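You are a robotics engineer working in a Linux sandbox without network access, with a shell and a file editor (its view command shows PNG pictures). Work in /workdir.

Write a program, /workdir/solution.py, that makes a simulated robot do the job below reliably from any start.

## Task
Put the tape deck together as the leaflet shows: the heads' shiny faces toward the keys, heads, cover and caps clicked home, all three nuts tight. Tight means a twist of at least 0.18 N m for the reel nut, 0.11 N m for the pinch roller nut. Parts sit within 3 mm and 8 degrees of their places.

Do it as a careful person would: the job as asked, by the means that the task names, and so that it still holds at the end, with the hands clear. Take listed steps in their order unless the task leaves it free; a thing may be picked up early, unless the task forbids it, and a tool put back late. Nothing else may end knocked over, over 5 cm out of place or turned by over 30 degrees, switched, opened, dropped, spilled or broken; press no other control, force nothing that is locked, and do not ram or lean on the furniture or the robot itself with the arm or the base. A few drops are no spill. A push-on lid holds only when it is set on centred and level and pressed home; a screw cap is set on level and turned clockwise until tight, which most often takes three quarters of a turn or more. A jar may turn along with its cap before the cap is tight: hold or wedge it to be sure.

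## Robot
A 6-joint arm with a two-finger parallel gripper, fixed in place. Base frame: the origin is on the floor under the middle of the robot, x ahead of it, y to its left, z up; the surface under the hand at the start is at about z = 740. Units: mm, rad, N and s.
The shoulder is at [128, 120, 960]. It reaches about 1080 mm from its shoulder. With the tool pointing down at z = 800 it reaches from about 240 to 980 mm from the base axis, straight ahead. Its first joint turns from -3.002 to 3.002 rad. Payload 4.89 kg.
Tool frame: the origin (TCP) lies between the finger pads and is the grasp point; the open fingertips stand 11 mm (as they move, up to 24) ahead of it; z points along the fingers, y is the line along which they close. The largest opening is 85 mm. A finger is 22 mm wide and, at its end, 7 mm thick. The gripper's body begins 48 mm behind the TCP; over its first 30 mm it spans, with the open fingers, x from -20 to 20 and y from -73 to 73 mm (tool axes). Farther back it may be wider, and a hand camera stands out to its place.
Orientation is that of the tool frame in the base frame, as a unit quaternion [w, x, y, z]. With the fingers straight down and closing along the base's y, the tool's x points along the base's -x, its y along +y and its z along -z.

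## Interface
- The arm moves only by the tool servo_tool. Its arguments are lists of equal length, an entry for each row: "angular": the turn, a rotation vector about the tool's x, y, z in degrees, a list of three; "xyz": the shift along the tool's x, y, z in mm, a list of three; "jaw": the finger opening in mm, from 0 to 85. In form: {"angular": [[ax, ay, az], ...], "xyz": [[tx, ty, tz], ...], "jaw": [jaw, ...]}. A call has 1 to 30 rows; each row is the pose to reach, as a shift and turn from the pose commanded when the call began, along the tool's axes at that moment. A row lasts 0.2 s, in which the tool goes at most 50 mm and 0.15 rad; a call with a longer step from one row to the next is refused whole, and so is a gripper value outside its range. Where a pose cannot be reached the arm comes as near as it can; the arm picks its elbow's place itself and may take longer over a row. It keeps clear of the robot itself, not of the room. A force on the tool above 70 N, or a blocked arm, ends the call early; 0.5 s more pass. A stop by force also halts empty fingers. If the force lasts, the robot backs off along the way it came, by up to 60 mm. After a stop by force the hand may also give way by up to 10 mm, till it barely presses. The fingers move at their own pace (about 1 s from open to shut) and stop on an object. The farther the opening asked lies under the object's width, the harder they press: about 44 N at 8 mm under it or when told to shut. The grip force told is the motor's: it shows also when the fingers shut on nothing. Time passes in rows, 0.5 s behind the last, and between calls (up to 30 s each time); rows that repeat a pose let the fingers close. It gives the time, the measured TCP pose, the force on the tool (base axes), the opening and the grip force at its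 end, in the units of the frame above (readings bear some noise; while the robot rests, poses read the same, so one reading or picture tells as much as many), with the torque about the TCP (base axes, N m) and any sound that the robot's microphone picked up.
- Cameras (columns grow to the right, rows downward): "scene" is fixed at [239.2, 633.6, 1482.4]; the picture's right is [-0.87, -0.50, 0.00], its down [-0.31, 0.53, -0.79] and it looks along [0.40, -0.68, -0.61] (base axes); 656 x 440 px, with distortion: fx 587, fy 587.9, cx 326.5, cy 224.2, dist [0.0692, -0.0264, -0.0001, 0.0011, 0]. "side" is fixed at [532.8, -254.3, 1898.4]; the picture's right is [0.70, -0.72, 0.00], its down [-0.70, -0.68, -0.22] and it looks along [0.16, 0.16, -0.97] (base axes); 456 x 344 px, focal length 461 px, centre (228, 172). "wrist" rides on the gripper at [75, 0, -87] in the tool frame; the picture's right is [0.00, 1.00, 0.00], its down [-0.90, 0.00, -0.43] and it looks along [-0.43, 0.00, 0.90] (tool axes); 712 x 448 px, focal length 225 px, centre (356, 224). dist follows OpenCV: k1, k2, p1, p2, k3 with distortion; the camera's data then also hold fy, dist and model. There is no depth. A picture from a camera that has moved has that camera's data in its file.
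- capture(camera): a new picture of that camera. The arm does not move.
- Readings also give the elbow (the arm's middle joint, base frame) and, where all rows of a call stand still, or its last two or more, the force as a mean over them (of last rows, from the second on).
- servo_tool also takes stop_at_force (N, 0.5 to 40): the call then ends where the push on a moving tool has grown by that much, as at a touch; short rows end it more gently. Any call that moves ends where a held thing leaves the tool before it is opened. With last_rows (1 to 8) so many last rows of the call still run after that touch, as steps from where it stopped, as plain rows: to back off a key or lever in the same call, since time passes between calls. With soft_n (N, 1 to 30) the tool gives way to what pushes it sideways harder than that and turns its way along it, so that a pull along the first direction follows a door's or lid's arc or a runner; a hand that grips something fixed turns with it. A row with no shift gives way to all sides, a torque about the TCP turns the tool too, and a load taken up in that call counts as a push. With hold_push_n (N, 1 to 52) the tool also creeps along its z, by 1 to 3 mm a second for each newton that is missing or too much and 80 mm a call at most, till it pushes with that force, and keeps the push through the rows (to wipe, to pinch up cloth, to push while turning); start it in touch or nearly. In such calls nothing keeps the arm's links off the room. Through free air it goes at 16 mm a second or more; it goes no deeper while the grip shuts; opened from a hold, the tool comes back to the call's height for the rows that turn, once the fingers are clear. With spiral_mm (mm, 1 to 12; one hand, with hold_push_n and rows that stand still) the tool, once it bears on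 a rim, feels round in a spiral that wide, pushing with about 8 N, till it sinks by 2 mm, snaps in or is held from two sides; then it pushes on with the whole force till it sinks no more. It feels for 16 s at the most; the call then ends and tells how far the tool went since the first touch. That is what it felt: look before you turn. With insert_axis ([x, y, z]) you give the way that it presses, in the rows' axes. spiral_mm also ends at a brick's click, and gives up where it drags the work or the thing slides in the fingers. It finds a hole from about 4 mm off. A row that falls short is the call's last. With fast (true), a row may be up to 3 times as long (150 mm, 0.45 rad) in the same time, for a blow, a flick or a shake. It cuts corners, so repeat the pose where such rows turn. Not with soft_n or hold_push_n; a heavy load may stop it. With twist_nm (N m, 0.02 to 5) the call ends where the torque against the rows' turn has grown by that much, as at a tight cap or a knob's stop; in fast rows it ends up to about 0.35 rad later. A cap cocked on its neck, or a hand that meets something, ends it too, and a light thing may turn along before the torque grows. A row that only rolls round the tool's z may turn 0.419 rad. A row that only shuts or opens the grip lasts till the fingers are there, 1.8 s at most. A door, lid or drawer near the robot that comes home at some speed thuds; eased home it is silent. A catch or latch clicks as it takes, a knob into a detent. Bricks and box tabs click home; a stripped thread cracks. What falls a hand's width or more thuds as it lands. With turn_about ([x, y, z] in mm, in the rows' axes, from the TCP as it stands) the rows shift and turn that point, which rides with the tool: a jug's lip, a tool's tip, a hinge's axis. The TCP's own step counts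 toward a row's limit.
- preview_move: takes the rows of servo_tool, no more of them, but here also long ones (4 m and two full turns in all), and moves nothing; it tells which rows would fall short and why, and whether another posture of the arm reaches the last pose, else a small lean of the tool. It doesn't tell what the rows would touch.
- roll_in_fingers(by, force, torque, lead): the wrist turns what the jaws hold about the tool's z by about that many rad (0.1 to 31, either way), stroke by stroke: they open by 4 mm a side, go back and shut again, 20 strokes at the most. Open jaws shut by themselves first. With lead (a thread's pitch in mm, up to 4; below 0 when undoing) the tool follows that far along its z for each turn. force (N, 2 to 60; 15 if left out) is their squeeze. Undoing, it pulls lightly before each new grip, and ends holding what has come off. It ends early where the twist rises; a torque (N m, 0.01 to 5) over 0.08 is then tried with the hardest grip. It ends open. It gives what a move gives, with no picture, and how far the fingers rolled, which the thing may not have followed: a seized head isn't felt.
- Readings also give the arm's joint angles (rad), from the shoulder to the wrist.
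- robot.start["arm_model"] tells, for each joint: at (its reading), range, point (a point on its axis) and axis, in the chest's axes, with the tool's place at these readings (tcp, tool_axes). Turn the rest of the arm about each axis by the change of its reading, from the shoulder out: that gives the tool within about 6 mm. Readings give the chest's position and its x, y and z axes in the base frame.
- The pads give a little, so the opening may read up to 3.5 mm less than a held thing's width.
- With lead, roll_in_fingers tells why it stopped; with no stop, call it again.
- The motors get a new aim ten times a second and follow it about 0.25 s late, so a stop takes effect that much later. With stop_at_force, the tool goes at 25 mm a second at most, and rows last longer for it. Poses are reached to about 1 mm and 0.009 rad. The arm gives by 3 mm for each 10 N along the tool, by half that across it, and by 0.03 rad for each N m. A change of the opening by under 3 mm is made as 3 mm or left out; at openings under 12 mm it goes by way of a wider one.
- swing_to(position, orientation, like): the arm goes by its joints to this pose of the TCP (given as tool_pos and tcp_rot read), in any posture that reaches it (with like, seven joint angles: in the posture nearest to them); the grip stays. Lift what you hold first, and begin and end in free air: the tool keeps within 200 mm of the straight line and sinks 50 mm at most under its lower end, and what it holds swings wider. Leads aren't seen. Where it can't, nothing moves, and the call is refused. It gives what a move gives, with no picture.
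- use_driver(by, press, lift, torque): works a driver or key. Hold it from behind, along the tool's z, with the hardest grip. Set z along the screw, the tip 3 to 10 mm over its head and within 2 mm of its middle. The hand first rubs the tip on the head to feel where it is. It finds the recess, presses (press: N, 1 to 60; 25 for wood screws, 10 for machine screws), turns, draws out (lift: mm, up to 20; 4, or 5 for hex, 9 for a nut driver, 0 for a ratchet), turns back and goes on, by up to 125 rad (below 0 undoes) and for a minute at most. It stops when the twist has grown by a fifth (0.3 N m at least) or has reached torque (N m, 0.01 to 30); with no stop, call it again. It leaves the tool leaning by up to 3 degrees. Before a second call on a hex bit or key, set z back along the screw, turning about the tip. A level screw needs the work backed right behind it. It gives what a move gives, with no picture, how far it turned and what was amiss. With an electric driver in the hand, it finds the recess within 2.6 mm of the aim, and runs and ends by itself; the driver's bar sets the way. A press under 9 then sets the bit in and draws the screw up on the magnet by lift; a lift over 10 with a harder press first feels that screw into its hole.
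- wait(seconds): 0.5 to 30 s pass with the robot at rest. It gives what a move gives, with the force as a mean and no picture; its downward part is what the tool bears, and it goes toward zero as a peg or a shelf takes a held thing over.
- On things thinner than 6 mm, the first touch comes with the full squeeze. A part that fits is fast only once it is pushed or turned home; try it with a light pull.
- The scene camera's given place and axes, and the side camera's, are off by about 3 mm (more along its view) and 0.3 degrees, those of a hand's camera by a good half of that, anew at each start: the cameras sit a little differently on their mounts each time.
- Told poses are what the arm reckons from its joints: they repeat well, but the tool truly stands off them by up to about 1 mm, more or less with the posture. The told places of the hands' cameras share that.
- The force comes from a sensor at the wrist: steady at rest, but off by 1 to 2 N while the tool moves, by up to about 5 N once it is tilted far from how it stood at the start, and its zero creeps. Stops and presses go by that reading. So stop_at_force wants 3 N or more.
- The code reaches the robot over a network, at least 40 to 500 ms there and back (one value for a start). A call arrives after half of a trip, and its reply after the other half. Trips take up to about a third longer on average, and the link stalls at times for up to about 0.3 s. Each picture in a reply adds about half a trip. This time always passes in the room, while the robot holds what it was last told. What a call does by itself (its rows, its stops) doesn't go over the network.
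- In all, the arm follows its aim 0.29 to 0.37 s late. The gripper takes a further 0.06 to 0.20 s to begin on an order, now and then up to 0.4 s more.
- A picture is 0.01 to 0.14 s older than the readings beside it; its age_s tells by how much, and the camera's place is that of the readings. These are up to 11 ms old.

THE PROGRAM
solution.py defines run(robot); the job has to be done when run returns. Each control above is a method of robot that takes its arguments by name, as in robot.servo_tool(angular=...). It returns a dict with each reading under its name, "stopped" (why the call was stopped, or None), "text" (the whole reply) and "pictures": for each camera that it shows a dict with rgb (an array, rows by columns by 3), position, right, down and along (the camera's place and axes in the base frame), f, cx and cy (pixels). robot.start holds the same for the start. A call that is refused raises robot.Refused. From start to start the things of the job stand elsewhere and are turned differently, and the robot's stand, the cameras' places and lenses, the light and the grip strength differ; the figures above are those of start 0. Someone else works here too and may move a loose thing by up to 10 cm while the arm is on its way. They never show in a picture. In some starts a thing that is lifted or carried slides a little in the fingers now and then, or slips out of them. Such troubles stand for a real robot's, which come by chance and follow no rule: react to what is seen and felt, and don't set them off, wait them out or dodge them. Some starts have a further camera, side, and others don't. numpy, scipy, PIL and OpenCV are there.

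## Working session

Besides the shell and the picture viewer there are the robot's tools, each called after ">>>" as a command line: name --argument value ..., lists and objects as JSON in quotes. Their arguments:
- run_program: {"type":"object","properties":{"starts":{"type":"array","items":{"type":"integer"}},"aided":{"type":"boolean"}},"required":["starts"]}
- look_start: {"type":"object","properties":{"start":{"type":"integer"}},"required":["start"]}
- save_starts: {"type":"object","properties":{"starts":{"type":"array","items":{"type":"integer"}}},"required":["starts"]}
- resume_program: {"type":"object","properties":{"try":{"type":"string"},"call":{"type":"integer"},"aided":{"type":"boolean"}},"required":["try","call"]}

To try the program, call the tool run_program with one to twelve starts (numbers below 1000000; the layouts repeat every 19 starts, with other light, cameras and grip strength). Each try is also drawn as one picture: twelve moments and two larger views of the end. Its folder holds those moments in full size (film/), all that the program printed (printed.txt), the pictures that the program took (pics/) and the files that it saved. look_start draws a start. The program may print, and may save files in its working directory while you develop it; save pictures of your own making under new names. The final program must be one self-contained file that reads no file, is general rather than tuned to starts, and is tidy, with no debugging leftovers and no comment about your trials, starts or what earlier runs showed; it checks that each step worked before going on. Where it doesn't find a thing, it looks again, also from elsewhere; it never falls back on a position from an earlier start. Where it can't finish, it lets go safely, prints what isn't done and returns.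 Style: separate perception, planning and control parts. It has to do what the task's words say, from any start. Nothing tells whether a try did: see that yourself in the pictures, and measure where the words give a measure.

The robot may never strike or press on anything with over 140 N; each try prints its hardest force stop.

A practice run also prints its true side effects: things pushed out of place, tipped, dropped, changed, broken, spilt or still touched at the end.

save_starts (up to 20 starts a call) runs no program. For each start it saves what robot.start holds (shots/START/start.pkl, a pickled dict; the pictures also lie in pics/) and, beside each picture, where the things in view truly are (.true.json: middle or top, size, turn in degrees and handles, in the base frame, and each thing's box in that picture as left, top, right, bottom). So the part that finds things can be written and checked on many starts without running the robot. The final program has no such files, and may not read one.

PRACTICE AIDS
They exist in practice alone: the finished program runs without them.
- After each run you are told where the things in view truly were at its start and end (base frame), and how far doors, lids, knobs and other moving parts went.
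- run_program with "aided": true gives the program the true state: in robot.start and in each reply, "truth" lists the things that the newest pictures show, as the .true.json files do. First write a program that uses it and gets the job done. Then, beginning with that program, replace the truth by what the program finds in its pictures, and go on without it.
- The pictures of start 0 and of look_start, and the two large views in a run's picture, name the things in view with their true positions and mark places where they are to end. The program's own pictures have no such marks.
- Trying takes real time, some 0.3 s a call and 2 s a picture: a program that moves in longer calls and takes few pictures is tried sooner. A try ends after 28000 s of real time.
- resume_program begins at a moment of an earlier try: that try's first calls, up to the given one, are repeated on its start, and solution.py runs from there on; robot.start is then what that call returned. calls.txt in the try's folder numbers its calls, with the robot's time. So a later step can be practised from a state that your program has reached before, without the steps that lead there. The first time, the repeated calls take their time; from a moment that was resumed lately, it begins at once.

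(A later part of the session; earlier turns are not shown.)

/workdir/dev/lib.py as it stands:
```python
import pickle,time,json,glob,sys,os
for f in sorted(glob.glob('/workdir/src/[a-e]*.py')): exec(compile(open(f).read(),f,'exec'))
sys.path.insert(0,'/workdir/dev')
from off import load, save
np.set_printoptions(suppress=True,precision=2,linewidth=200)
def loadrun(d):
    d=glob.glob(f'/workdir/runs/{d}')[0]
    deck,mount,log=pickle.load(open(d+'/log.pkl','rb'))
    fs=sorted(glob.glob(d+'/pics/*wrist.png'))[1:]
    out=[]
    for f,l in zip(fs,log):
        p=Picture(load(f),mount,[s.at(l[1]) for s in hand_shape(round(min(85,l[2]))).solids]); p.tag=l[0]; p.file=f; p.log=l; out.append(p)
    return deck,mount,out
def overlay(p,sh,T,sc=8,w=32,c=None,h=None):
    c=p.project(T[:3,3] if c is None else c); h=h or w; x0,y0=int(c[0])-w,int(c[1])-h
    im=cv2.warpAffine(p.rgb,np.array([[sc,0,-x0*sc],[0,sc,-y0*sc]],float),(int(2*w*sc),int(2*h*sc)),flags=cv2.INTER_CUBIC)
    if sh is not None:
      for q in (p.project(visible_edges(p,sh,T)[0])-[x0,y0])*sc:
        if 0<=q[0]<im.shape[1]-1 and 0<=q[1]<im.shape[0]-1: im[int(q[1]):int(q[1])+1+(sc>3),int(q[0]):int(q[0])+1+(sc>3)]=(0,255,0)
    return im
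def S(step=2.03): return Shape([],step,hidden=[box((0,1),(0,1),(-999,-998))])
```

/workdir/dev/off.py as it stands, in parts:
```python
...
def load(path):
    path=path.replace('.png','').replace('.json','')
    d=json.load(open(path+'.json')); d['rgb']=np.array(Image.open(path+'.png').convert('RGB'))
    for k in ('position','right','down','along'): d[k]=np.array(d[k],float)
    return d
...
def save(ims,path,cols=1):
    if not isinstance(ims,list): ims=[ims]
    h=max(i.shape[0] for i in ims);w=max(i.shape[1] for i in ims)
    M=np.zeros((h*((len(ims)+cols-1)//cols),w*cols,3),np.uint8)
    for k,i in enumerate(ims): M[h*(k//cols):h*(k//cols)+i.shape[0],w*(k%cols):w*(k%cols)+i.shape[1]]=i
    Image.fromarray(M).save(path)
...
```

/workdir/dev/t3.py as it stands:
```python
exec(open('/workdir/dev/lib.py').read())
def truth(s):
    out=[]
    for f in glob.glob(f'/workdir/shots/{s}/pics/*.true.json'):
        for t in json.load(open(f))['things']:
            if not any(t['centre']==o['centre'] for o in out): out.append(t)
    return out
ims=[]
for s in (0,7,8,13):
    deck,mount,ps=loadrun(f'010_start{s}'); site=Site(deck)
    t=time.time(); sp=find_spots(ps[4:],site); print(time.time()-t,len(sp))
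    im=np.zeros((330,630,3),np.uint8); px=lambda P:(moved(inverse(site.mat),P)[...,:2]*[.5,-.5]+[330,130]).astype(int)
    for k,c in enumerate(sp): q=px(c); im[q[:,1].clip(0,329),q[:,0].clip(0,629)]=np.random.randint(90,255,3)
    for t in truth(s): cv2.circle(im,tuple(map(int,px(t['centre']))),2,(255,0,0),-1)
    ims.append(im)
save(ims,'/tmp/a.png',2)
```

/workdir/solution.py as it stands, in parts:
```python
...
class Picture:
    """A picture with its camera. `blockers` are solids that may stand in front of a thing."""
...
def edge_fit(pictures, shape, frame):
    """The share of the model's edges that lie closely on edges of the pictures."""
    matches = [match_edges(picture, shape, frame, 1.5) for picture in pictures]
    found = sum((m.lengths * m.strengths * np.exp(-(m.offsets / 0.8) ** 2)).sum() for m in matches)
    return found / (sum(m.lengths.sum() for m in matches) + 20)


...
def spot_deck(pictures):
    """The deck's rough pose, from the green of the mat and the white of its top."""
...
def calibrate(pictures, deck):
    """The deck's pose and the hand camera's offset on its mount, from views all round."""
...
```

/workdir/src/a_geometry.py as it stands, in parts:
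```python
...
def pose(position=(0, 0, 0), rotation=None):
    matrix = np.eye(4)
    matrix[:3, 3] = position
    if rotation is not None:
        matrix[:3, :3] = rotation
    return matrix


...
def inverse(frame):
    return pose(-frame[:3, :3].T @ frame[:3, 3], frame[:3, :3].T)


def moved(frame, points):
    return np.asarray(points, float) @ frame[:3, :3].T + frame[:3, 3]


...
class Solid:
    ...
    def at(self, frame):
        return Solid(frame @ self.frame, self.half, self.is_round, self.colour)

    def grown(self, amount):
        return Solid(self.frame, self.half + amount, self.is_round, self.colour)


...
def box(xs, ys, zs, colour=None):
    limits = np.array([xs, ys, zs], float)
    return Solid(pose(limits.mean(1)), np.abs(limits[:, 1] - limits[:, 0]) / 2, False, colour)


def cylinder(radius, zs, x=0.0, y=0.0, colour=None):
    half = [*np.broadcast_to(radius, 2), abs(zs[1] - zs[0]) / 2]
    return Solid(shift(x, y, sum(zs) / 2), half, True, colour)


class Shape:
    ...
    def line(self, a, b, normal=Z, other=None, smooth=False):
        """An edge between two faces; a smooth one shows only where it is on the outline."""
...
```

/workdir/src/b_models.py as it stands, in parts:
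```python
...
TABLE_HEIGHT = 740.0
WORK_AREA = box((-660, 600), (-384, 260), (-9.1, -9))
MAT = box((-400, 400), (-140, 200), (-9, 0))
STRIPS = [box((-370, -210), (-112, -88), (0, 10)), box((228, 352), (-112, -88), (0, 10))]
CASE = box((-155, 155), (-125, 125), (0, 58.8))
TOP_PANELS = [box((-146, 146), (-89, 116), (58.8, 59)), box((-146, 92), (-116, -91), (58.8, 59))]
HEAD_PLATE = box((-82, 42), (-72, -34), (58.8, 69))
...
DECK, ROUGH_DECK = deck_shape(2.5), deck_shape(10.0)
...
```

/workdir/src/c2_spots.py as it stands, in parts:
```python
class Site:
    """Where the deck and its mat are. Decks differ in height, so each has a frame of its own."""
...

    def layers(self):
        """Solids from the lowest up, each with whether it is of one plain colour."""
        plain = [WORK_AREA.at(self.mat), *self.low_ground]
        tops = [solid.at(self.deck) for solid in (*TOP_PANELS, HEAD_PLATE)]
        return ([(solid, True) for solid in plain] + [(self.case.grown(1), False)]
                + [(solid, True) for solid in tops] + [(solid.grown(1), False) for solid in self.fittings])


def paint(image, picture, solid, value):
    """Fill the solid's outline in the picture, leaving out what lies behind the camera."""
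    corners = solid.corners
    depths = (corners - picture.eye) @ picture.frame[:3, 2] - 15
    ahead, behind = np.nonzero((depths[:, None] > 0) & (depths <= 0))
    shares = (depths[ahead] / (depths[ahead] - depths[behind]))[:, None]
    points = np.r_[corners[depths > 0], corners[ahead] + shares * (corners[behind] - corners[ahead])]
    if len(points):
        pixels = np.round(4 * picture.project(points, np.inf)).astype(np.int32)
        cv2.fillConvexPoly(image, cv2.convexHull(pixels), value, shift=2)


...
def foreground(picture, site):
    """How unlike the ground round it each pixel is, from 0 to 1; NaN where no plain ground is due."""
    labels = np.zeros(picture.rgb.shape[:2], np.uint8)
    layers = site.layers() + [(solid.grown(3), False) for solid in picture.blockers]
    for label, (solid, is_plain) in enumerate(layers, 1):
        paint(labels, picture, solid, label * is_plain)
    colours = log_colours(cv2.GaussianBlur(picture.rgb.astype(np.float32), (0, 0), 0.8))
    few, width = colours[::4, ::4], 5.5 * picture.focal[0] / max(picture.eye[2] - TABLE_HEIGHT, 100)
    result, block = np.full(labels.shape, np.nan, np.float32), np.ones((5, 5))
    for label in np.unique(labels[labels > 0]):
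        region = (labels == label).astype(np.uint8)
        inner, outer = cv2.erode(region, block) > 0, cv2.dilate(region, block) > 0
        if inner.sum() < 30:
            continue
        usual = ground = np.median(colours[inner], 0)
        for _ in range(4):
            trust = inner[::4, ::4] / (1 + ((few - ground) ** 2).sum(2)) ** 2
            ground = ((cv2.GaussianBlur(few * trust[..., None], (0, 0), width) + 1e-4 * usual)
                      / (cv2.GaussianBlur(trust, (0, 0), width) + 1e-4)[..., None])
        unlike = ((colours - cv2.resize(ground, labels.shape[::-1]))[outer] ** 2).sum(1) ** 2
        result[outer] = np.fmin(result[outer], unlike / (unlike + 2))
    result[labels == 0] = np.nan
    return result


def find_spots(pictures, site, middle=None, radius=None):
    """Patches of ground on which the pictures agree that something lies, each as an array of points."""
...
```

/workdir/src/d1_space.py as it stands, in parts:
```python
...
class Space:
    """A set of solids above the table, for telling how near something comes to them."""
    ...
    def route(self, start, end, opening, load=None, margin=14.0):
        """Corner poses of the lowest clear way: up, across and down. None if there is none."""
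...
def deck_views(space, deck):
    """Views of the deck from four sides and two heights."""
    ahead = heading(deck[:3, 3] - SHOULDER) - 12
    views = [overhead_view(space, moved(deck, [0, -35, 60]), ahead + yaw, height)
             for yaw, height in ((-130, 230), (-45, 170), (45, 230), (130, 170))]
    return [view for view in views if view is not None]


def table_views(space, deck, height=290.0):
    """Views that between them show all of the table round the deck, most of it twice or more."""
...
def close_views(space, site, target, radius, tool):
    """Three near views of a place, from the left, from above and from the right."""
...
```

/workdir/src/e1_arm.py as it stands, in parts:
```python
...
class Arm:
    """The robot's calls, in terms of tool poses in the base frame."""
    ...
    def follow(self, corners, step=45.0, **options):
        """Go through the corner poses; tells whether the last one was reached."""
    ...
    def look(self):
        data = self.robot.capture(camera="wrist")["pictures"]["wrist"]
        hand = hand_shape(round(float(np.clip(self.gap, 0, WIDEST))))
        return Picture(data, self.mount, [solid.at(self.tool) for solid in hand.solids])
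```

View /tmp/a.png

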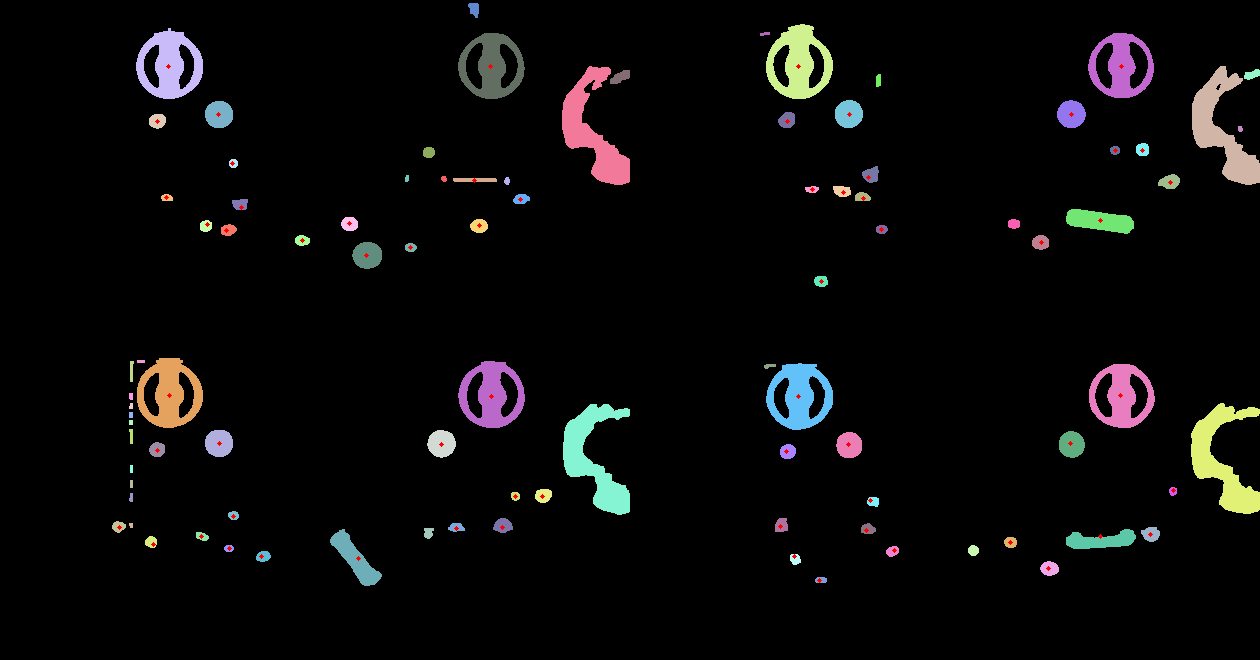

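```bash
cd /workdir; python - <<'E'
p='/workdir/src/c2_spots.py'; s=open(p).read()
a=s.index("    def layers(self):"); b=s.index("def paint(")
s=s[:a]+'''    def layers(self):
        """Solids from the lowest up, each with the number of its plain colour, or 0."""
        return ([(WORK_AREA.at(self.mat), 1), (self.low_ground[0], 2)]
                + [(line.at(self.mat), 0) for line in MAT_LINES]
                + [(strip, 1) for strip in self.low_ground[1:]] + [(self.case.grown(1), 0)]
                + [(solid.at(self.deck), label) for label, solid in enumerate((*TOP_PANELS, HEAD_PLATE), 3)]
                + [(solid.grown(1), 0) for solid in self.fittings])


'''+s[b:]
s=s.replace('''    layers = site.layers() + [(solid.grown(3), False) for solid in picture.blockers]
    for label, (solid, is_plain) in enumerate(layers, 1):
        paint(labels, picture, solid, label * is_plain)
''','''    for solid, label in site.layers() + [(solid.grown(3), 0) for solid in picture.blockers]:
        paint(labels, picture, solid, label)
''')
open(p,'w').write(s)
p='/workdir/src/b_models.py'; s=open(p).read()
s=s.replace("STRIPS = ","MAT_LINES = [*(box((x - 2, x + 2), (-138, 198), (0, 0.1)) for x in (-396, 396)),\n             *(box((-398, 398), (y - 2, y + 2), (0, 0.1)) for y in (-136, 196))]\nSTRIPS = ")
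open(p,'w').write(s)
E
python dev/t3.py
cat > dev/g2.py <<'E'
import pickle
def run(robot):
    arm=Arm(robot)
    site=Site(spot_deck([Picture(robot.start['pictures']['scene'])])); extra=[]
    def space(): return Space(site.solids+extra, TABLE_HEIGHT)
    log=[]
    orig=robot.capture; last={}
    class R:
        def __getattr__(s,n): return getattr(robot,n)
        def capture(s,**k):
            r=orig(**k); last['t']=r.get('truth'); return r
    arm.robot=R()
    def shots(views,tag):
        out=[]
        for v in views:
            r=space().route(arm.tool,v,85)
            ok=r is not None and arm.follow(r)
            if not ok: print('fail',tag,r is None,arm.stopped); continue
            out.append(arm.look()); log.append((tag,arm.tool,arm.gap,last['t']))
        return out
    pics=shots(deck_views(space(),site.deck),'deck')
    deck,arm.mount=calibrate(pics,site.deck); site=Site(deck)
    print(np.round(deck[:3,3],1),round(edge_fit(pics,DECK,deck),2))
    spots=find_spots(shots(table_views(space(),site.mat),'table'),site); todo=[]
    for s in spots:
        (x,y),r=cv2.minEnclosingCircle(s[:,:2].astype(np.float32)); z=s[:,2].mean()
        extra.append(cylinder(r,(z-6,z+(70 if r>75 else 30)),x,y))
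        if r<75 and moved(inverse(site.mat),[x,y,z])[1]<190 and moved(inverse(site.mat),[x,y,z])[0]<490 and z<790: todo.append((np.array([x,y,z]),r))
    while todo:
        k=int(np.argmin([np.linalg.norm(c-arm.tool[:3,3]) for c,r in todo])); c,r=todo.pop(k)
        todo=[t for t in todo if np.linalg.norm(t[0]-c)>25]
        shots(close_views(space(),site,c,r,arm.tool),(c,r))
    pickle.dump((deck,arm.mount,log),open('log.pkl','wb'))
E
cat src/a_geometry.py src/b_models.py src/c*.py src/d1_space.py src/e1_arm.py dev/g2.py > solution.py
```

```text
0.8080253601074219 21
0.7702929973602295 21
0.7697381973266602 20
0.7872848510742188 18
```

>>> run_program --starts '[0,1,2,3,4,7,8,9,11,13,15,17]' --aided true

```text
start 0: the program ran to its end; ended at 168 s after 140 calls; force stops 0; side effects: none; picture: runs/011_start0/film.png
truly, at the start (base frame, mm): reel platter middle [817.0, 152.0, 754.0], turned -90.0 degrees; supply reel middle [913.0, 252.0, 755.0], turned -90.0 degrees; guide roller middle [565.0, -15.0, 747.0], turned -17.0 degrees; reel platter middle [535.0, -144.0, 745.0], turned 98.0 degrees; take-up reel middle [913.0, -392.0, 755.0], turned -90.0 degrees; guide roller middle [646.0, -452.0, 756.0], turned -128.0 degrees; capstan sleeve middle [650.0, 256.0, 759.0], turned -61.0 degrees; pinch roller middle [598.0, -109.0, 746.0], turned 12.0 degrees; reel nut middle [803.0, 275.0, 757.0], turned -90.0 degrees; roller cap middle [719.0, 124.0, 755.0], turned -111.0 degrees; reel nut middle [594.0, -369.0, 748.0], turned -121.0 degrees; roller cap middle [551.0, -231.0, 746.0], turned 138.0 degrees; erase head middle [631.0, 107.0, 751.0], turned 180.0 degrees; record head middle [596.0, 175.0, 748.0], turned -101.0 degrees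; playback head middle [585.0, 137.0, 748.0], turned 56.0 degrees; head cover middle [685.0, -360.0, 767.0], turned -90.0 degrees
truly, at the end (base frame, mm): reel platter middle [817.0, 152.0, 754.0], turned -90.0 degrees; supply reel middle [913.0, 252.0, 755.0], turned -90.0 degrees; guide roller middle [565.0, -15.0, 747.0], turned -17.0 degrees; reel platter middle [535.0, -144.0, 745.0], turned 98.0 degrees; take-up reel middle [913.0, -392.0, 755.0], turned -90.0 degrees; guide roller middle [646.0, -452.0, 756.0], turned -128.0 degrees; capstan sleeve middle [650.0, 256.0, 759.0], turned -61.0 degrees; pinch roller middle [598.0, -109.0, 746.0], turned 12.0 degrees; reel nut middle [803.0, 275.0, 757.0], turned -90.0 degrees; roller cap middle [719.0, 124.0, 755.0], turned -111.0 degrees; reel nut middle [594.0, -369.0, 748.0], turned -121.0 degrees; roller cap middle [551.0, -231.0, 746.0], turned 138.0 degrees; erase head middle [631.0, 107.0, 751.0], turned 180.0 degrees; record head middle [596.0, 175.0, 748.0], turned -101.0 degrees; playback head middle [585.0, 137.0, 748.0], turned 56.0 degrees; head cover middle [685.0, -360.0, 767.0], turned -90.0 degrees
[785.9 -70.6 748.1] 0.74

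start 1: the program ran to its end; ended at 201 s after 135 calls; force stops 0; side effects: none; picture: runs/011_start1/film.png
truly, at the start (base frame, mm): reel platter middle [817.0, 202.0, 754.0], turned -90.0 degrees; supply reel middle [913.0, 302.0, 755.0], turned -90.0 degrees; guide roller middle [638.0, 417.0, 747.0], turned -21.0 degrees; reel platter middle [817.0, -242.0, 754.0], turned -90.0 degrees; take-up reel middle [913.0, -342.0, 755.0], turned -90.0 degrees; guide roller middle [601.0, -249.0, 747.0], turned 52.0 degrees; capstan sleeve middle [604.0, 292.0, 750.0], turned -11.0 degrees; pinch roller middle [528.0, -210.0, 746.0], turned 158.0 degrees; reel nut middle [950.0, 203.0, 757.0], turned -11.0 degrees; roller cap middle [573.0, 118.0, 746.0], turned 108.0 degrees; reel nut middle [633.0, -331.0, 752.0], turned 91.0 degrees; roller cap middle [625.0, -159.0, 746.0], turned 114.0 degrees; erase head middle [654.0, 304.0, 757.0], turned 62.0 degrees; record head middle [649.0, 160.0, 757.0], turned 82.0 degrees; playback head middle [599.0, 159.0, 748.0], turned -160.0 degrees; head cover middle [644.0, -421.0, 757.0], turned 161.0 degrees
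truly, at the end (base frame, mm): reel platter middle [817.0, 202.0, 754.0], turned -90.0 degrees; supply reel middle [913.0, 302.0, 755.0], turned -90.0 degrees; guide roller middle [638.0, 417.0, 747.0], turned -21.0 degrees; reel platter middle [817.0, -242.0, 754.0], turned -90.0 degrees; take-up reel middle [913.0, -342.0, 755.0], turned -90.0 degrees; guide roller middle [601.0, -249.0, 747.0], turned 52.0 degrees; capstan sleeve middle [604.0, 292.0, 750.0], turned -11.0 degrees; pinch roller middle [528.0, -210.0, 746.0], turned 158.0 degrees; reel nut middle [950.0, 203.0, 757.0], turned -11.0 degrees; roller cap middle [573.0, 118.0, 746.0], turned 108.0 degrees; reel nut middle [633.0, -331.0, 752.0], turned 91.0 degrees; roller cap middle [625.0, -159.0, 746.0], turned 114.0 degrees; erase head middle [654.0, 304.0, 757.0], turned 62.0 degrees; record head middle [649.0, 160.0, 757.0], turned 82.0 degrees; playback head middle [599.0, 159.0, 748.0], turned -160.0 degrees; head cover middle [644.0, -421.0, 757.0], turned 161.0 degrees
[785.1 -19.7 745.1] 0.73

start 2: the program ran to its end; ended at 186 s after 140 calls; force stops 0; side effects: none; picture: runs/011_start2/film.png
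truly, at the start (base frame, mm): reel platter middle [767.0, 302.0, 754.0], turned -90.0 degrees; supply reel middle [863.0, 402.0, 755.0], turned -90.0 degrees; guide roller middle [687.0, 533.0, 747.0], turned -27.0 degrees; reel platter middle [767.0, -142.0, 754.0], turned -90.0 degrees; take-up reel middle [863.0, -242.0, 755.0], turned -90.0 degrees; guide roller middle [642.0, -329.0, 752.0], turned -32.0 degrees; capstan sleeve middle [669.0, 357.0, 759.0], turned 88.0 degrees; pinch roller middle [603.0, -243.0, 755.0], turned 36.0 degrees; reel nut middle [753.0, 425.0, 757.0], turned -90.0 degrees; roller cap middle [612.0, 299.0, 755.0], turned -73.0 degrees; reel nut middle [753.0, -265.0, 757.0], turned -90.0 degrees; roller cap middle [597.0, -293.0, 755.0], turned 107.0 degrees; erase head middle [663.0, 288.0, 757.0], turned 91.0 degrees; record head middle [543.0, 366.0, 748.0], turned -82.0 degrees; playback head middle [598.0, 384.0, 757.0], turned 70.0 degrees; head cover middle [547.0, -149.0, 761.0], turned -2.0 degrees
truly, at the end (base frame, mm): reel platter middle [767.0, 302.0, 754.0], turned -90.0 degrees; supply reel middle [863.0, 402.0, 755.0], turned -90.0 degrees; guide roller middle [687.0, 533.0, 747.0], turned -27.0 degrees; reel platter middle [767.0, -142.0, 754.0], turned -90.0 degrees; take-up reel middle [863.0, -242.0, 755.0], turned -90.0 degrees; guide roller middle [642.0, -329.0, 752.0], turned -32.0 degrees; capstan sleeve middle [702.0, 306.0, 759.0], turned 77.0 degrees; pinch roller middle [603.0, -243.0, 755.0], turned 36.0 degrees; reel nut middle [753.0, 425.0, 757.0], turned -90.0 degrees; roller cap middle [612.0, 299.0, 755.0], turned -73.0 degrees; reel nut middle [753.0, -265.0, 757.0], turned -90.0 degrees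; roller cap middle [597.0, -293.0, 755.0], turned 107.0 degrees; erase head middle [663.0, 288.0, 757.0], turned 91.0 degrees; record head middle [543.0, 366.0, 748.0], turned -82.0 degrees; playback head middle [598.0, 384.0, 757.0], turned 69.0 degrees; head cover middle [547.0, -149.0, 761.0], turned -2.0 degrees
[735.8  81.  748.4] 0.77

start 3: the program ran to its end; ended at 195 s after 137 calls; force stops 0; side effects: none; picture: runs/011_start3/film.png
truly, at the start (base frame, mm): reel platter middle [435.0, 650.0, 754.0], turned -45.0 degrees; supply reel middle [432.0, 788.0, 755.0], turned -45.0 degrees; guide roller middle [176.0, 714.0, 747.0], turned -126.0 degrees; reel platter middle [749.0, 336.0, 754.0], turned -45.0 degrees; take-up reel middle [887.0, 333.0, 755.0], turned -45.0 degrees; guide roller middle [813.0, 109.0, 747.0], turned -170.0 degrees; capstan sleeve middle [362.0, 532.0, 759.0], turned -72.0 degrees; pinch roller middle [505.0, 106.0, 746.0], turned -168.0 degrees; reel nut middle [338.0, 727.0, 757.0], turned -45.0 degrees; roller cap middle [308.0, 626.0, 755.0], turned 48.0 degrees; reel nut middle [826.0, 239.0, 757.0], turned -45.0 degrees; roller cap middle [543.0, 244.0, 746.0], turned -147.0 degrees; erase head middle [268.0, 553.0, 750.0], turned -143.0 degrees; record head middle [220.0, 593.0, 748.0], turned 119.0 degrees; playback head middle [344.0, 443.0, 748.0], turned 64.0 degrees; head cover middle [704.0, 194.0, 767.0], turned -45.0 degrees
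truly, at the end (base frame, mm): reel platter middle [435.0, 650.0, 754.0], turned -45.0 degrees; supply reel middle [432.0, 788.0, 755.0], turned -45.0 degrees; guide roller middle [176.0, 714.0, 747.0], turned -126.0 degrees; reel platter middle [749.0, 336.0, 754.0], turned -45.0 degrees; take-up reel middle [887.0, 333.0, 755.0], turned -45.0 degrees; guide roller middle [813.0, 109.0, 747.0], turned -170.0 degrees; capstan sleeve middle [362.0, 532.0, 759.0], turned -72.0 degrees; pinch roller middle [505.0, 106.0, 746.0], turned -168.0 degrees; reel nut middle [338.0, 727.0, 757.0], turned -45.0 degrees; roller cap middle [308.0, 626.0, 755.0], turned 48.0 degrees; reel nut middle [826.0, 239.0, 757.0], turned -45.0 degrees; roller cap middle [543.0, 244.0, 746.0], turned -147.0 degrees; erase head middle [268.0, 553.0, 750.0], turned -143.0 degrees; record head middle [220.0, 593.0, 748.0], turned 119.0 degrees; playback head middle [344.0, 443.0, 748.0], turned 64.0 degrees; head cover middle [704.0, 194.0, 767.0], turned -45.0 degrees
[568.6 471.3 750.1] 0.77

start 4: the program ran to its end; ended at 166 s after 146 calls; force stops 0; side effects: none; picture: runs/011_start4/film.png
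truly, at the start (base frame, mm): reel platter middle [817.0, 202.0, 754.0], turned -90.0 degrees; supply reel middle [913.0, 302.0, 755.0], turned -90.0 degrees; guide roller middle [654.0, 387.0, 752.0], turned 171.0 degrees; reel platter middle [594.0, -131.0, 745.0], turned -28.0 degrees; take-up reel middle [913.0, -342.0, 755.0], turned -90.0 degrees; guide roller middle [677.0, -446.0, 747.0], turned -109.0 degrees; capstan sleeve middle [636.0, 139.0, 750.0], turned -117.0 degrees; pinch roller middle [745.0, -275.0, 755.0], turned -90.0 degrees; reel nut middle [803.0, 325.0, 757.0], turned -90.0 degrees; roller cap middle [543.0, 210.0, 746.0], turned 90.0 degrees; reel nut middle [707.0, -400.0, 757.0], turned 87.0 degrees; roller cap middle [784.0, -206.0, 755.0], turned 87.0 degrees; erase head middle [598.0, 190.0, 748.0], turned -40.0 degrees; record head middle [597.0, 123.0, 748.0], turned 49.0 degrees; playback head middle [674.0, 160.0, 757.0], turned 151.0 degrees; head cover middle [655.0, -328.0, 761.0], turned -25.0 degrees
truly, at the end (base frame, mm): reel platter middle [817.0, 202.0, 754.0], turned -90.0 degrees; supply reel middle [913.0, 302.0, 755.0], turned -90.0 degrees; guide roller middle [654.0, 387.0, 752.0], turned 171.0 degrees; reel platter middle [594.0, -131.0, 745.0], turned -28.0 degrees; take-up reel middle [913.0, -342.0, 755.0], turned -90.0 degrees; guide roller middle [677.0, -446.0, 747.0], turned -109.0 degrees; capstan sleeve middle [636.0, 139.0, 750.0], turned -117.0 degrees; pinch roller middle [745.0, -275.0, 755.0], turned -90.0 degrees; reel nut middle [803.0, 325.0, 757.0], turned -90.0 degrees; roller cap middle [543.0, 210.0, 746.0], turned 90.0 degrees; reel nut middle [707.0, -400.0, 757.0], turned 87.0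 degrees; roller cap middle [784.0, -206.0, 755.0], turned 87.0 degrees; erase head middle [598.0, 190.0, 748.0], turned -40.0 degrees; record head middle [597.0, 123.0, 748.0], turned 49.0 degrees; playback head middle [674.0, 160.0, 757.0], turned 151.0 degrees; head cover middle [655.0, -328.0, 761.0], turned -25.0 degrees
[785.2 -21.  747.3] 0.74

start 7: the program ran to its end; ended at 150 s after 134 calls; force stops 0; side effects: none; picture: runs/011_start7/film.png
truly, at the start (base frame, mm): reel platter middle [399.0, 756.0, 754.0], turned -45.0 degrees; supply reel middle [396.0, 895.0, 755.0], turned -45.0 degrees; guide roller middle [124.0, 559.0, 747.0], turned 139.0 degrees; reel platter middle [713.0, 442.0, 754.0], turned -45.0 degrees; take-up reel middle [852.0, 439.0, 755.0], turned -45.0 degrees; guide roller middle [764.0, 290.0, 756.0], turned -45.0 degrees; capstan sleeve middle [241.0, 701.0, 759.0], turned 72.0 degrees; pinch roller middle [489.0, 303.0, 746.0], turned 174.0 degrees; reel nut middle [302.0, 833.0, 757.0], turned -45.0 degrees; roller cap middle [283.0, 547.0, 746.0], turned 128.0 degrees; reel nut middle [758.0, 205.0, 748.0], turned 23.0 degrees; roller cap middle [725.0, 329.0, 755.0], turned -45.0 degrees; erase head middle [337.0, 639.0, 757.0], turned -174.0 degrees; record head middle [280.0, 653.0, 757.0], turned -138.0 degrees; playback head middle [301.0, 616.0, 757.0], turned -126.0 degrees; head cover middle [604.0, 250.0, 756.0], turned -53.0 degrees
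truly, at the end (base frame, mm): reel platter middle [399.0, 756.0, 754.0], turned -45.0 degrees; supply reel middle [396.0, 895.0, 755.0], turned -45.0 degrees; guide roller middle [124.0, 559.0, 747.0], turned 139.0 degrees; reel platter middle [713.0, 442.0, 754.0], turned -45.0 degrees; take-up reel middle [852.0, 439.0, 755.0], turned -45.0 degrees; guide roller middle [764.0, 290.0, 756.0], turned -45.0 degrees; capstan sleeve middle [241.0, 701.0, 759.0], turned 72.0 degrees; pinch roller middle [489.0, 303.0, 746.0], turned 174.0 degrees; reel nut middle [302.0, 833.0, 757.0], turned -45.0 degrees; roller cap middle [283.0, 547.0, 746.0], turned 128.0 degrees; reel nut middle [758.0, 205.0, 748.0], turned 23.0 degrees; roller cap middle [725.0, 329.0, 755.0], turned -45.0 degrees; erase head middle [337.0, 639.0, 757.0], turned -174.0 degrees; record head middle [280.0, 653.0, 757.0], turned -138.0 degrees; playback head middle [301.0, 616.0, 757.0], turned -126.0 degrees; head cover middle [604.0, 250.0, 756.0], turned -53.0 degrees
[533.9 577.2 750.5] 0.66

start 8: the program ran to its end; ended at 191 s after 134 calls; force stops 0; side effects: none; picture: runs/011_start8/film.png
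truly, at the start (base frame, mm): reel platter middle [717.0, 252.0, 754.0], turned -90.0 degrees; supply reel middle [813.0, 352.0, 755.0], turned -90.0 degrees; guide roller middle [550.0, 452.0, 747.0], turned 118.0 degrees; reel platter middle [717.0, -192.0, 754.0], turned -90.0 degrees; take-up reel middle [813.0, -292.0, 755.0], turned -90.0 degrees; guide roller middle [548.0, -222.0, 756.0], turned 126.0 degrees; capstan sleeve middle [507.0, 232.0, 750.0], turned -158.0 degrees; pinch roller middle [551.0, -314.0, 755.0], turned -64.0 degrees; reel nut middle [703.0, 375.0, 757.0], turned -90.0 degrees; roller cap middle [572.0, 223.0, 755.0], turned 23.0 degrees; reel nut middle [612.0, -395.0, 748.0], turned 10.0 degrees; roller cap middle [612.0, -340.0, 755.0], turned 75.0 degrees; erase head middle [531.0, 288.0, 749.0], turned 158.0 degrees; record head middle [491.0, 167.0, 748.0], turned 45.0 degrees; playback head middle [516.0, 383.0, 748.0], turned 104.0 degrees; head cover middle [487.0, -26.0, 755.0], turned 38.0 degrees
truly, at the end (base frame, mm): reel platter middle [717.0, 252.0, 754.0], turned -90.0 degrees; supply reel middle [813.0, 352.0, 755.0], turned -90.0 degrees; guide roller middle [550.0, 452.0, 747.0], turned 118.0 degrees; reel platter middle [717.0, -192.0, 754.0], turned -90.0 degrees; take-up reel middle [813.0, -292.0, 755.0], turned -90.0 degrees; guide roller middle [548.0, -222.0, 756.0], turned 126.0 degrees; capstan sleeve middle [507.0, 232.0, 750.0], turned -158.0 degrees; pinch roller middle [551.0, -314.0, 755.0], turned -64.0 degrees; reel nut middle [703.0, 375.0, 757.0], turned -90.0 degrees; roller cap middle [572.0, 223.0, 755.0], turned 23.0 degrees; reel nut middle [612.0, -395.0, 748.0], turned 10.0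 degrees; roller cap middle [612.0, -340.0, 755.0], turned 75.0 degrees; erase head middle [531.0, 288.0, 749.0], turned 158.0 degrees; record head middle [491.0, 167.0, 748.0], turned 45.0 degrees; playback head middle [516.0, 383.0, 748.0], turned 104.0 degrees; head cover middle [487.0, -26.0, 755.0], turned 38.0 degrees
[684.8  30.6 750.8] 0.78

start 9: the program ran to its end; ended at 177 s after 131 calls; force stops 0; side effects: none; picture: runs/011_start9/film.png
truly, at the start (base frame, mm): reel platter middle [717.0, 252.0, 754.0], turned -90.0 degrees; supply reel middle [813.0, 352.0, 755.0], turned -90.0 degrees; guide roller middle [429.0, 386.0, 747.0], turned 106.0 degrees; reel platter middle [717.0, -192.0, 754.0], turned -90.0 degrees; take-up reel middle [813.0, -292.0, 755.0], turned -90.0 degrees; guide roller middle [419.0, -194.0, 747.0], turned -162.0 degrees; capstan sleeve middle [477.0, 184.0, 750.0], turned 158.0 degrees; pinch roller middle [466.0, -79.0, 746.0], turned -6.0 degrees; reel nut middle [703.0, 375.0, 757.0], turned -90.0 degrees; roller cap middle [613.0, 264.0, 755.0], turned 156.0 degrees; reel nut middle [559.0, -378.0, 753.0], turned -152.0 degrees; roller cap middle [537.0, -270.0, 750.0], turned -114.0 degrees; erase head middle [520.0, 239.0, 748.0], turned 102.0 degrees; record head middle [508.0, 304.0, 748.0], turned 44.0 degrees; playback head middle [612.0, 217.0, 757.0], turned -100.0 degrees; head cover middle [481.0, -145.0, 756.0], turned -153.0 degrees
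truly, at the end (base frame, mm): reel platter middle [717.0, 252.0, 754.0], turned -90.0 degrees; supply reel middle [813.0, 352.0, 755.0], turned -90.0 degrees; guide roller middle [429.0, 386.0, 747.0], turned 106.0 degrees; reel platter middle [717.0, -192.0, 754.0], turned -90.0 degrees; take-up reel middle [813.0, -292.0, 755.0], turned -90.0 degrees; guide roller middle [419.0, -194.0, 747.0], turned -162.0 degrees; capstan sleeve middle [477.0, 184.0, 750.0], turned 158.0 degrees; pinch roller middle [466.0, -79.0, 746.0], turned -6.0 degrees; reel nut middle [703.0, 375.0, 757.0], turned -90.0 degrees; roller cap middle [613.0, 264.0, 755.0], turned 156.0 degrees; reel nut middle [559.0, -378.0, 753.0], turned -152.0 degrees; roller cap middle [537.0, -270.0, 750.0], turned -114.0 degrees; erase head middle [520.0, 239.0, 748.0], turned 102.0 degrees; record head middle [508.0, 304.0, 748.0], turned 44.0 degrees; playback head middle [612.0, 217.0, 757.0], turned -100.0 degrees; head cover middle [481.0, -145.0, 756.0], turned -153.0 degrees
[685.   29.1 747.6] 0.73

start 11: the program ran to its end; ended at 163 s after 141 calls; force stops 0; side effects: none; picture: runs/011_start11/film.png
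truly, at the start (base frame, mm): reel platter middle [717.0, 152.0, 754.0], turned -90.0 degrees; supply reel middle [813.0, 252.0, 755.0], turned -90.0 degrees; guide roller middle [361.0, 261.0, 747.0], turned -126.0 degrees; reel platter middle [717.0, -292.0, 754.0], turned -90.0 degrees; take-up reel middle [813.0, -392.0, 755.0], turned -90.0 degrees; guide roller middle [612.0, -500.0, 747.0], turned -130.0 degrees; capstan sleeve middle [645.0, 175.0, 759.0], turned -90.0 degrees; pinch roller middle [498.0, -374.0, 746.0], turned 141.0 degrees; reel nut middle [703.0, 275.0, 757.0], turned -90.0 degrees; roller cap middle [525.0, 63.0, 746.0], turned 157.0 degrees; reel nut middle [703.0, -415.0, 757.0], turned -90.0 degrees; roller cap middle [532.0, -421.0, 749.0], turned -91.0 degrees; erase head middle [523.0, 171.0, 748.0], turned 65.0 degrees; record head middle [559.0, 272.0, 757.0], turned -142.0 degrees; playback head middle [511.0, 111.0, 748.0], turned 134.0 degrees; head cover middle [585.0, -360.0, 767.0], turned -90.0 degrees
truly, at the end (base frame, mm): reel platter middle [717.0, 152.0, 754.0], turned -90.0 degrees; supply reel middle [813.0, 252.0, 755.0], turned -90.0 degrees; guide roller middle [361.0, 261.0, 747.0], turned -126.0 degrees; reel platter middle [717.0, -292.0, 754.0], turned -90.0 degrees; take-up reel middle [813.0, -392.0, 755.0], turned -90.0 degrees; guide roller middle [612.0, -500.0, 747.0], turned -130.0 degrees; capstan sleeve middle [645.0, 175.0, 759.0], turned -90.0 degrees; pinch roller middle [498.0, -374.0, 746.0], turned 141.0 degrees; reel nut middle [703.0, 275.0, 757.0], turned -90.0 degrees; roller cap middle [525.0, 63.0, 746.0], turned 157.0 degrees; reel nut middle [703.0, -415.0, 757.0], turned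 -90.0 degrees; roller cap middle [532.0, -421.0, 749.0], turned -91.0 degrees; erase head middle [523.0, 171.0, 748.0], turned 65.0 degrees; record head middle [559.0, 272.0, 757.0], turned -142.0 degrees; playback head middle [511.0, 111.0, 748.0], turned 134.0 degrees; head cover middle [585.0, -360.0, 767.0], turned -90.0 degrees
[685.5 -70.8 751.1] 0.69

start 13: the program ran to its end; ended at 224 s after 145 calls; force stops 0; side effects: none; picture: runs/011_start13/film.png
truly, at the start (base frame, mm): reel platter middle [767.0, 252.0, 754.0], turned -90.0 degrees; supply reel middle [863.0, 352.0, 755.0], turned -90.0 degrees; guide roller middle [604.0, 388.0, 756.0], turned 100.0 degrees; reel platter middle [767.0, -192.0, 754.0], turned -90.0 degrees; take-up reel middle [863.0, -292.0, 755.0], turned -90.0 degrees; guide roller middle [571.0, -71.0, 747.0], turned 139.0 degrees; capstan sleeve middle [496.0, 310.0, 750.0], turned 88.0 degrees; pinch roller middle [586.0, -352.0, 751.0], turned 122.0 degrees; reel nut middle [753.0, 375.0, 757.0], turned -90.0 degrees; roller cap middle [655.0, 208.0, 755.0], turned -148.0 degrees; reel nut middle [518.0, -148.0, 748.0], turned 94.0 degrees; roller cap middle [674.0, -397.0, 746.0], turned -175.0 degrees; erase head middle [543.0, 361.0, 748.0], turned -46.0 degrees; record head middle [554.0, 161.0, 748.0], turned -135.0 degrees; playback head middle [594.0, 216.0, 757.0], turned 168.0 degrees; head cover middle [581.0, -252.0, 756.0], turned 94.0 degrees
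truly, at the end (base frame, mm): reel platter middle [767.0, 252.0, 754.0], turned -90.0 degrees; supply reel middle [863.0, 352.0, 755.0], turned -90.0 degrees; guide roller middle [604.0, 388.0, 756.0], turned 100.0 degrees; reel platter middle [767.0, -192.0, 754.0], turned -90.0 degrees; take-up reel middle [863.0, -292.0, 755.0], turned -90.0 degrees; guide roller middle [571.0, -71.0, 747.0], turned 139.0 degrees; capstan sleeve middle [496.0, 310.0, 750.0], turned 88.0 degrees; pinch roller middle [586.0, -352.0, 751.0], turned 122.0 degrees; reel nut middle [753.0, 375.0, 757.0], turned -90.0 degrees; roller cap middle [655.0, 208.0, 755.0], turned -148.0 degrees; reel nut middle [518.0, -148.0, 748.0], turned 94.0 degrees; roller cap middle [674.0, -397.0, 746.0], turned -175.0 degrees; erase head middle [543.0, 361.0, 748.0], turned -46.0 degrees; record head middle [554.0, 161.0, 748.0], turned -135.0 degrees; playback head middle [594.0, 216.0, 757.0], turned 168.0 degrees; head cover middle [581.0, -252.0, 756.0], turned 94.0 degrees
[735.4  29.  742.6] 0.75

start 15: the program ran to its end; ended at 197 s after 135 calls; force stops 0; side effects: none; picture: runs/011_start15/film.png
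truly, at the start (base frame, mm): reel platter middle [767.0, 202.0, 754.0], turned -90.0 degrees; supply reel middle [863.0, 302.0, 755.0], turned -90.0 degrees; guide roller middle [508.0, -22.0, 747.0], turned -73.0 degrees; reel platter middle [767.0, -242.0, 754.0], turned -90.0 degrees; take-up reel middle [863.0, -342.0, 755.0], turned -90.0 degrees; guide roller middle [658.0, -255.0, 756.0], turned 102.0 degrees; capstan sleeve middle [633.0, 176.0, 759.0], turned -157.0 degrees; pinch roller middle [629.0, -444.0, 746.0], turned -14.0 degrees; reel nut middle [753.0, 325.0, 757.0], turned -90.0 degrees; roller cap middle [611.0, 247.0, 755.0], turned 20.0 degrees; reel nut middle [753.0, -365.0, 757.0], turned -90.0 degrees; roller cap middle [532.0, -162.0, 746.0], turned 147.0 degrees; erase head middle [568.0, 227.0, 748.0], turned 109.0 degrees; record head middle [542.0, 286.0, 748.0], turned -166.0 degrees; playback head middle [586.0, 130.0, 752.0], turned 173.0 degrees; head cover middle [558.0, -307.0, 756.0], turned -109.0 degrees
truly, at the end (base frame, mm): reel platter middle [767.0, 202.0, 754.0], turned -90.0 degrees; supply reel middle [863.0, 302.0, 755.0], turned -90.0 degrees; guide roller middle [508.0, -22.0, 747.0], turned -73.0 degrees; reel platter middle [767.0, -242.0, 754.0], turned -90.0 degrees; take-up reel middle [863.0, -342.0, 755.0], turned -90.0 degrees; guide roller middle [658.0, -255.0, 756.0], turned 102.0 degrees; capstan sleeve middle [633.0, 176.0, 759.0], turned -157.0 degrees; pinch roller middle [629.0, -444.0, 746.0], turned -14.0 degrees; reel nut middle [753.0, 325.0, 757.0], turned -90.0 degrees; roller cap middle [611.0, 247.0, 755.0], turned 20.0 degrees; reel nut middle [753.0, -365.0, 757.0], turned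 -90.0 degrees; roller cap middle [532.0, -162.0, 746.0], turned 147.0 degrees; erase head middle [568.0, 227.0, 748.0], turned 109.0 degrees; record head middle [542.0, 286.0, 748.0], turned -166.0 degrees; playback head middle [586.0, 130.0, 752.0], turned 173.0 degrees; head cover middle [558.0, -307.0, 756.0], turned -109.0 degrees
[736.2 -20.1 748.4] 0.79

start 17: the program ran to its end; ended at 217 s after 165 calls; force stops 0; side effects: none; picture: runs/011_start17/film.png
truly, at the start (base frame, mm): reel platter middle [717.0, 202.0, 754.0], turned -90.0 degrees; supply reel middle [813.0, 302.0, 755.0], turned -90.0 degrees; guide roller middle [607.0, 438.0, 747.0], turned -47.0 degrees; reel platter middle [717.0, -242.0, 754.0], turned -90.0 degrees; take-up reel middle [813.0, -342.0, 755.0], turned -90.0 degrees; guide roller middle [444.0, -140.0, 747.0], turned -107.0 degrees; capstan sleeve middle [547.0, 223.0, 759.0], turned 134.0 degrees; pinch roller middle [487.0, -85.0, 746.0], turned -174.0 degrees; reel nut middle [703.0, 325.0, 757.0], turned -90.0 degrees; roller cap middle [426.0, 148.0, 746.0], turned -50.0 degrees; reel nut middle [512.0, -246.0, 748.0], turned 3.0 degrees; roller cap middle [513.0, -343.0, 746.0], turned -130.0 degrees; erase head middle [511.0, 307.0, 748.0], turned -99.0 degrees; record head middle [525.0, 258.0, 748.0], turned -155.0 degrees; playback head middle [615.0, 240.0, 757.0], turned -151.0 degrees; head cover middle [585.0, -310.0, 767.0], turned -90.0 degrees
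truly, at the end (base frame, mm): reel platter middle [717.0, 202.0, 754.0], turned -90.0 degrees; supply reel middle [813.0, 302.0, 755.0], turned -90.0 degrees; guide roller middle [607.0, 438.0, 747.0], turned -47.0 degrees; reel platter middle [717.0, -242.0, 754.0], turned -90.0 degrees; take-up reel middle [813.0, -342.0, 755.0], turned -90.0 degrees; guide roller middle [444.0, -140.0, 747.0], turned -107.0 degrees; capstan sleeve middle [547.0, 223.0, 759.0], turned 134.0 degrees; pinch roller middle [487.0, -85.0, 746.0], turned -174.0 degrees; reel nut middle [703.0, 325.0, 757.0], turned -90.0 degrees; roller cap middle [426.0, 148.0, 746.0], turned -50.0 degrees; reel nut middle [512.0, -246.0, 748.0], turned 3.0 degrees; roller cap middle [513.0, -343.0, 746.0], turned -130.0 degrees; erase head middle [511.0, 307.0, 748.0], turned -99.0 degrees; record head middle [525.0, 258.0, 748.0], turned -155.0 degrees; playback head middle [615.0, 240.0, 757.0], turned -151.0 degrees; head cover middle [585.0, -310.0, 767.0], turned -90.0 degrees
[684.7 -20.9 752.8] 0.58
```

```bash
cd /workdir; cat >> dev/lib.py <<'E'
def groups(ps):
    out=[]
    for p in ps:
        if isinstance(p.tag,str): continue
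        if out and np.allclose(out[-1][0],p.tag[0]): out[-1][2].append(p)
        else: out.append([p.tag[0],p.tag[1],[p]])
    return out
def truth(s):
    out=[]
    for f in glob.glob(f'/workdir/shots/{s}/pics/*.true.json'):
        for t in json.load(open(f))['things']:
            if not any(t['centre']==o['centre'] for o in out): out.append(t)
    return out
def near(ps,c): return min(groups(ps),key=lambda g:np.linalg.norm(g[0]-c))[2]
E
cat > dev/t5.py <<'E'
exec(open('/workdir/dev/lib.py').read())
ims=[]
for s in (2,13,7,8):
    deck,mount,ps=loadrun(f'011_start{s}')
    c=np.array([t for t in truth(s) if t['name']=='head cover'][0]['centre'])
    ims+=[overlay(p,None,pose(c),2.6,90,h=65) for p in near(ps,c)]
save(ims,'/tmp/a.png',3)
E
python dev/t5.py
```

```text
(no output)
```

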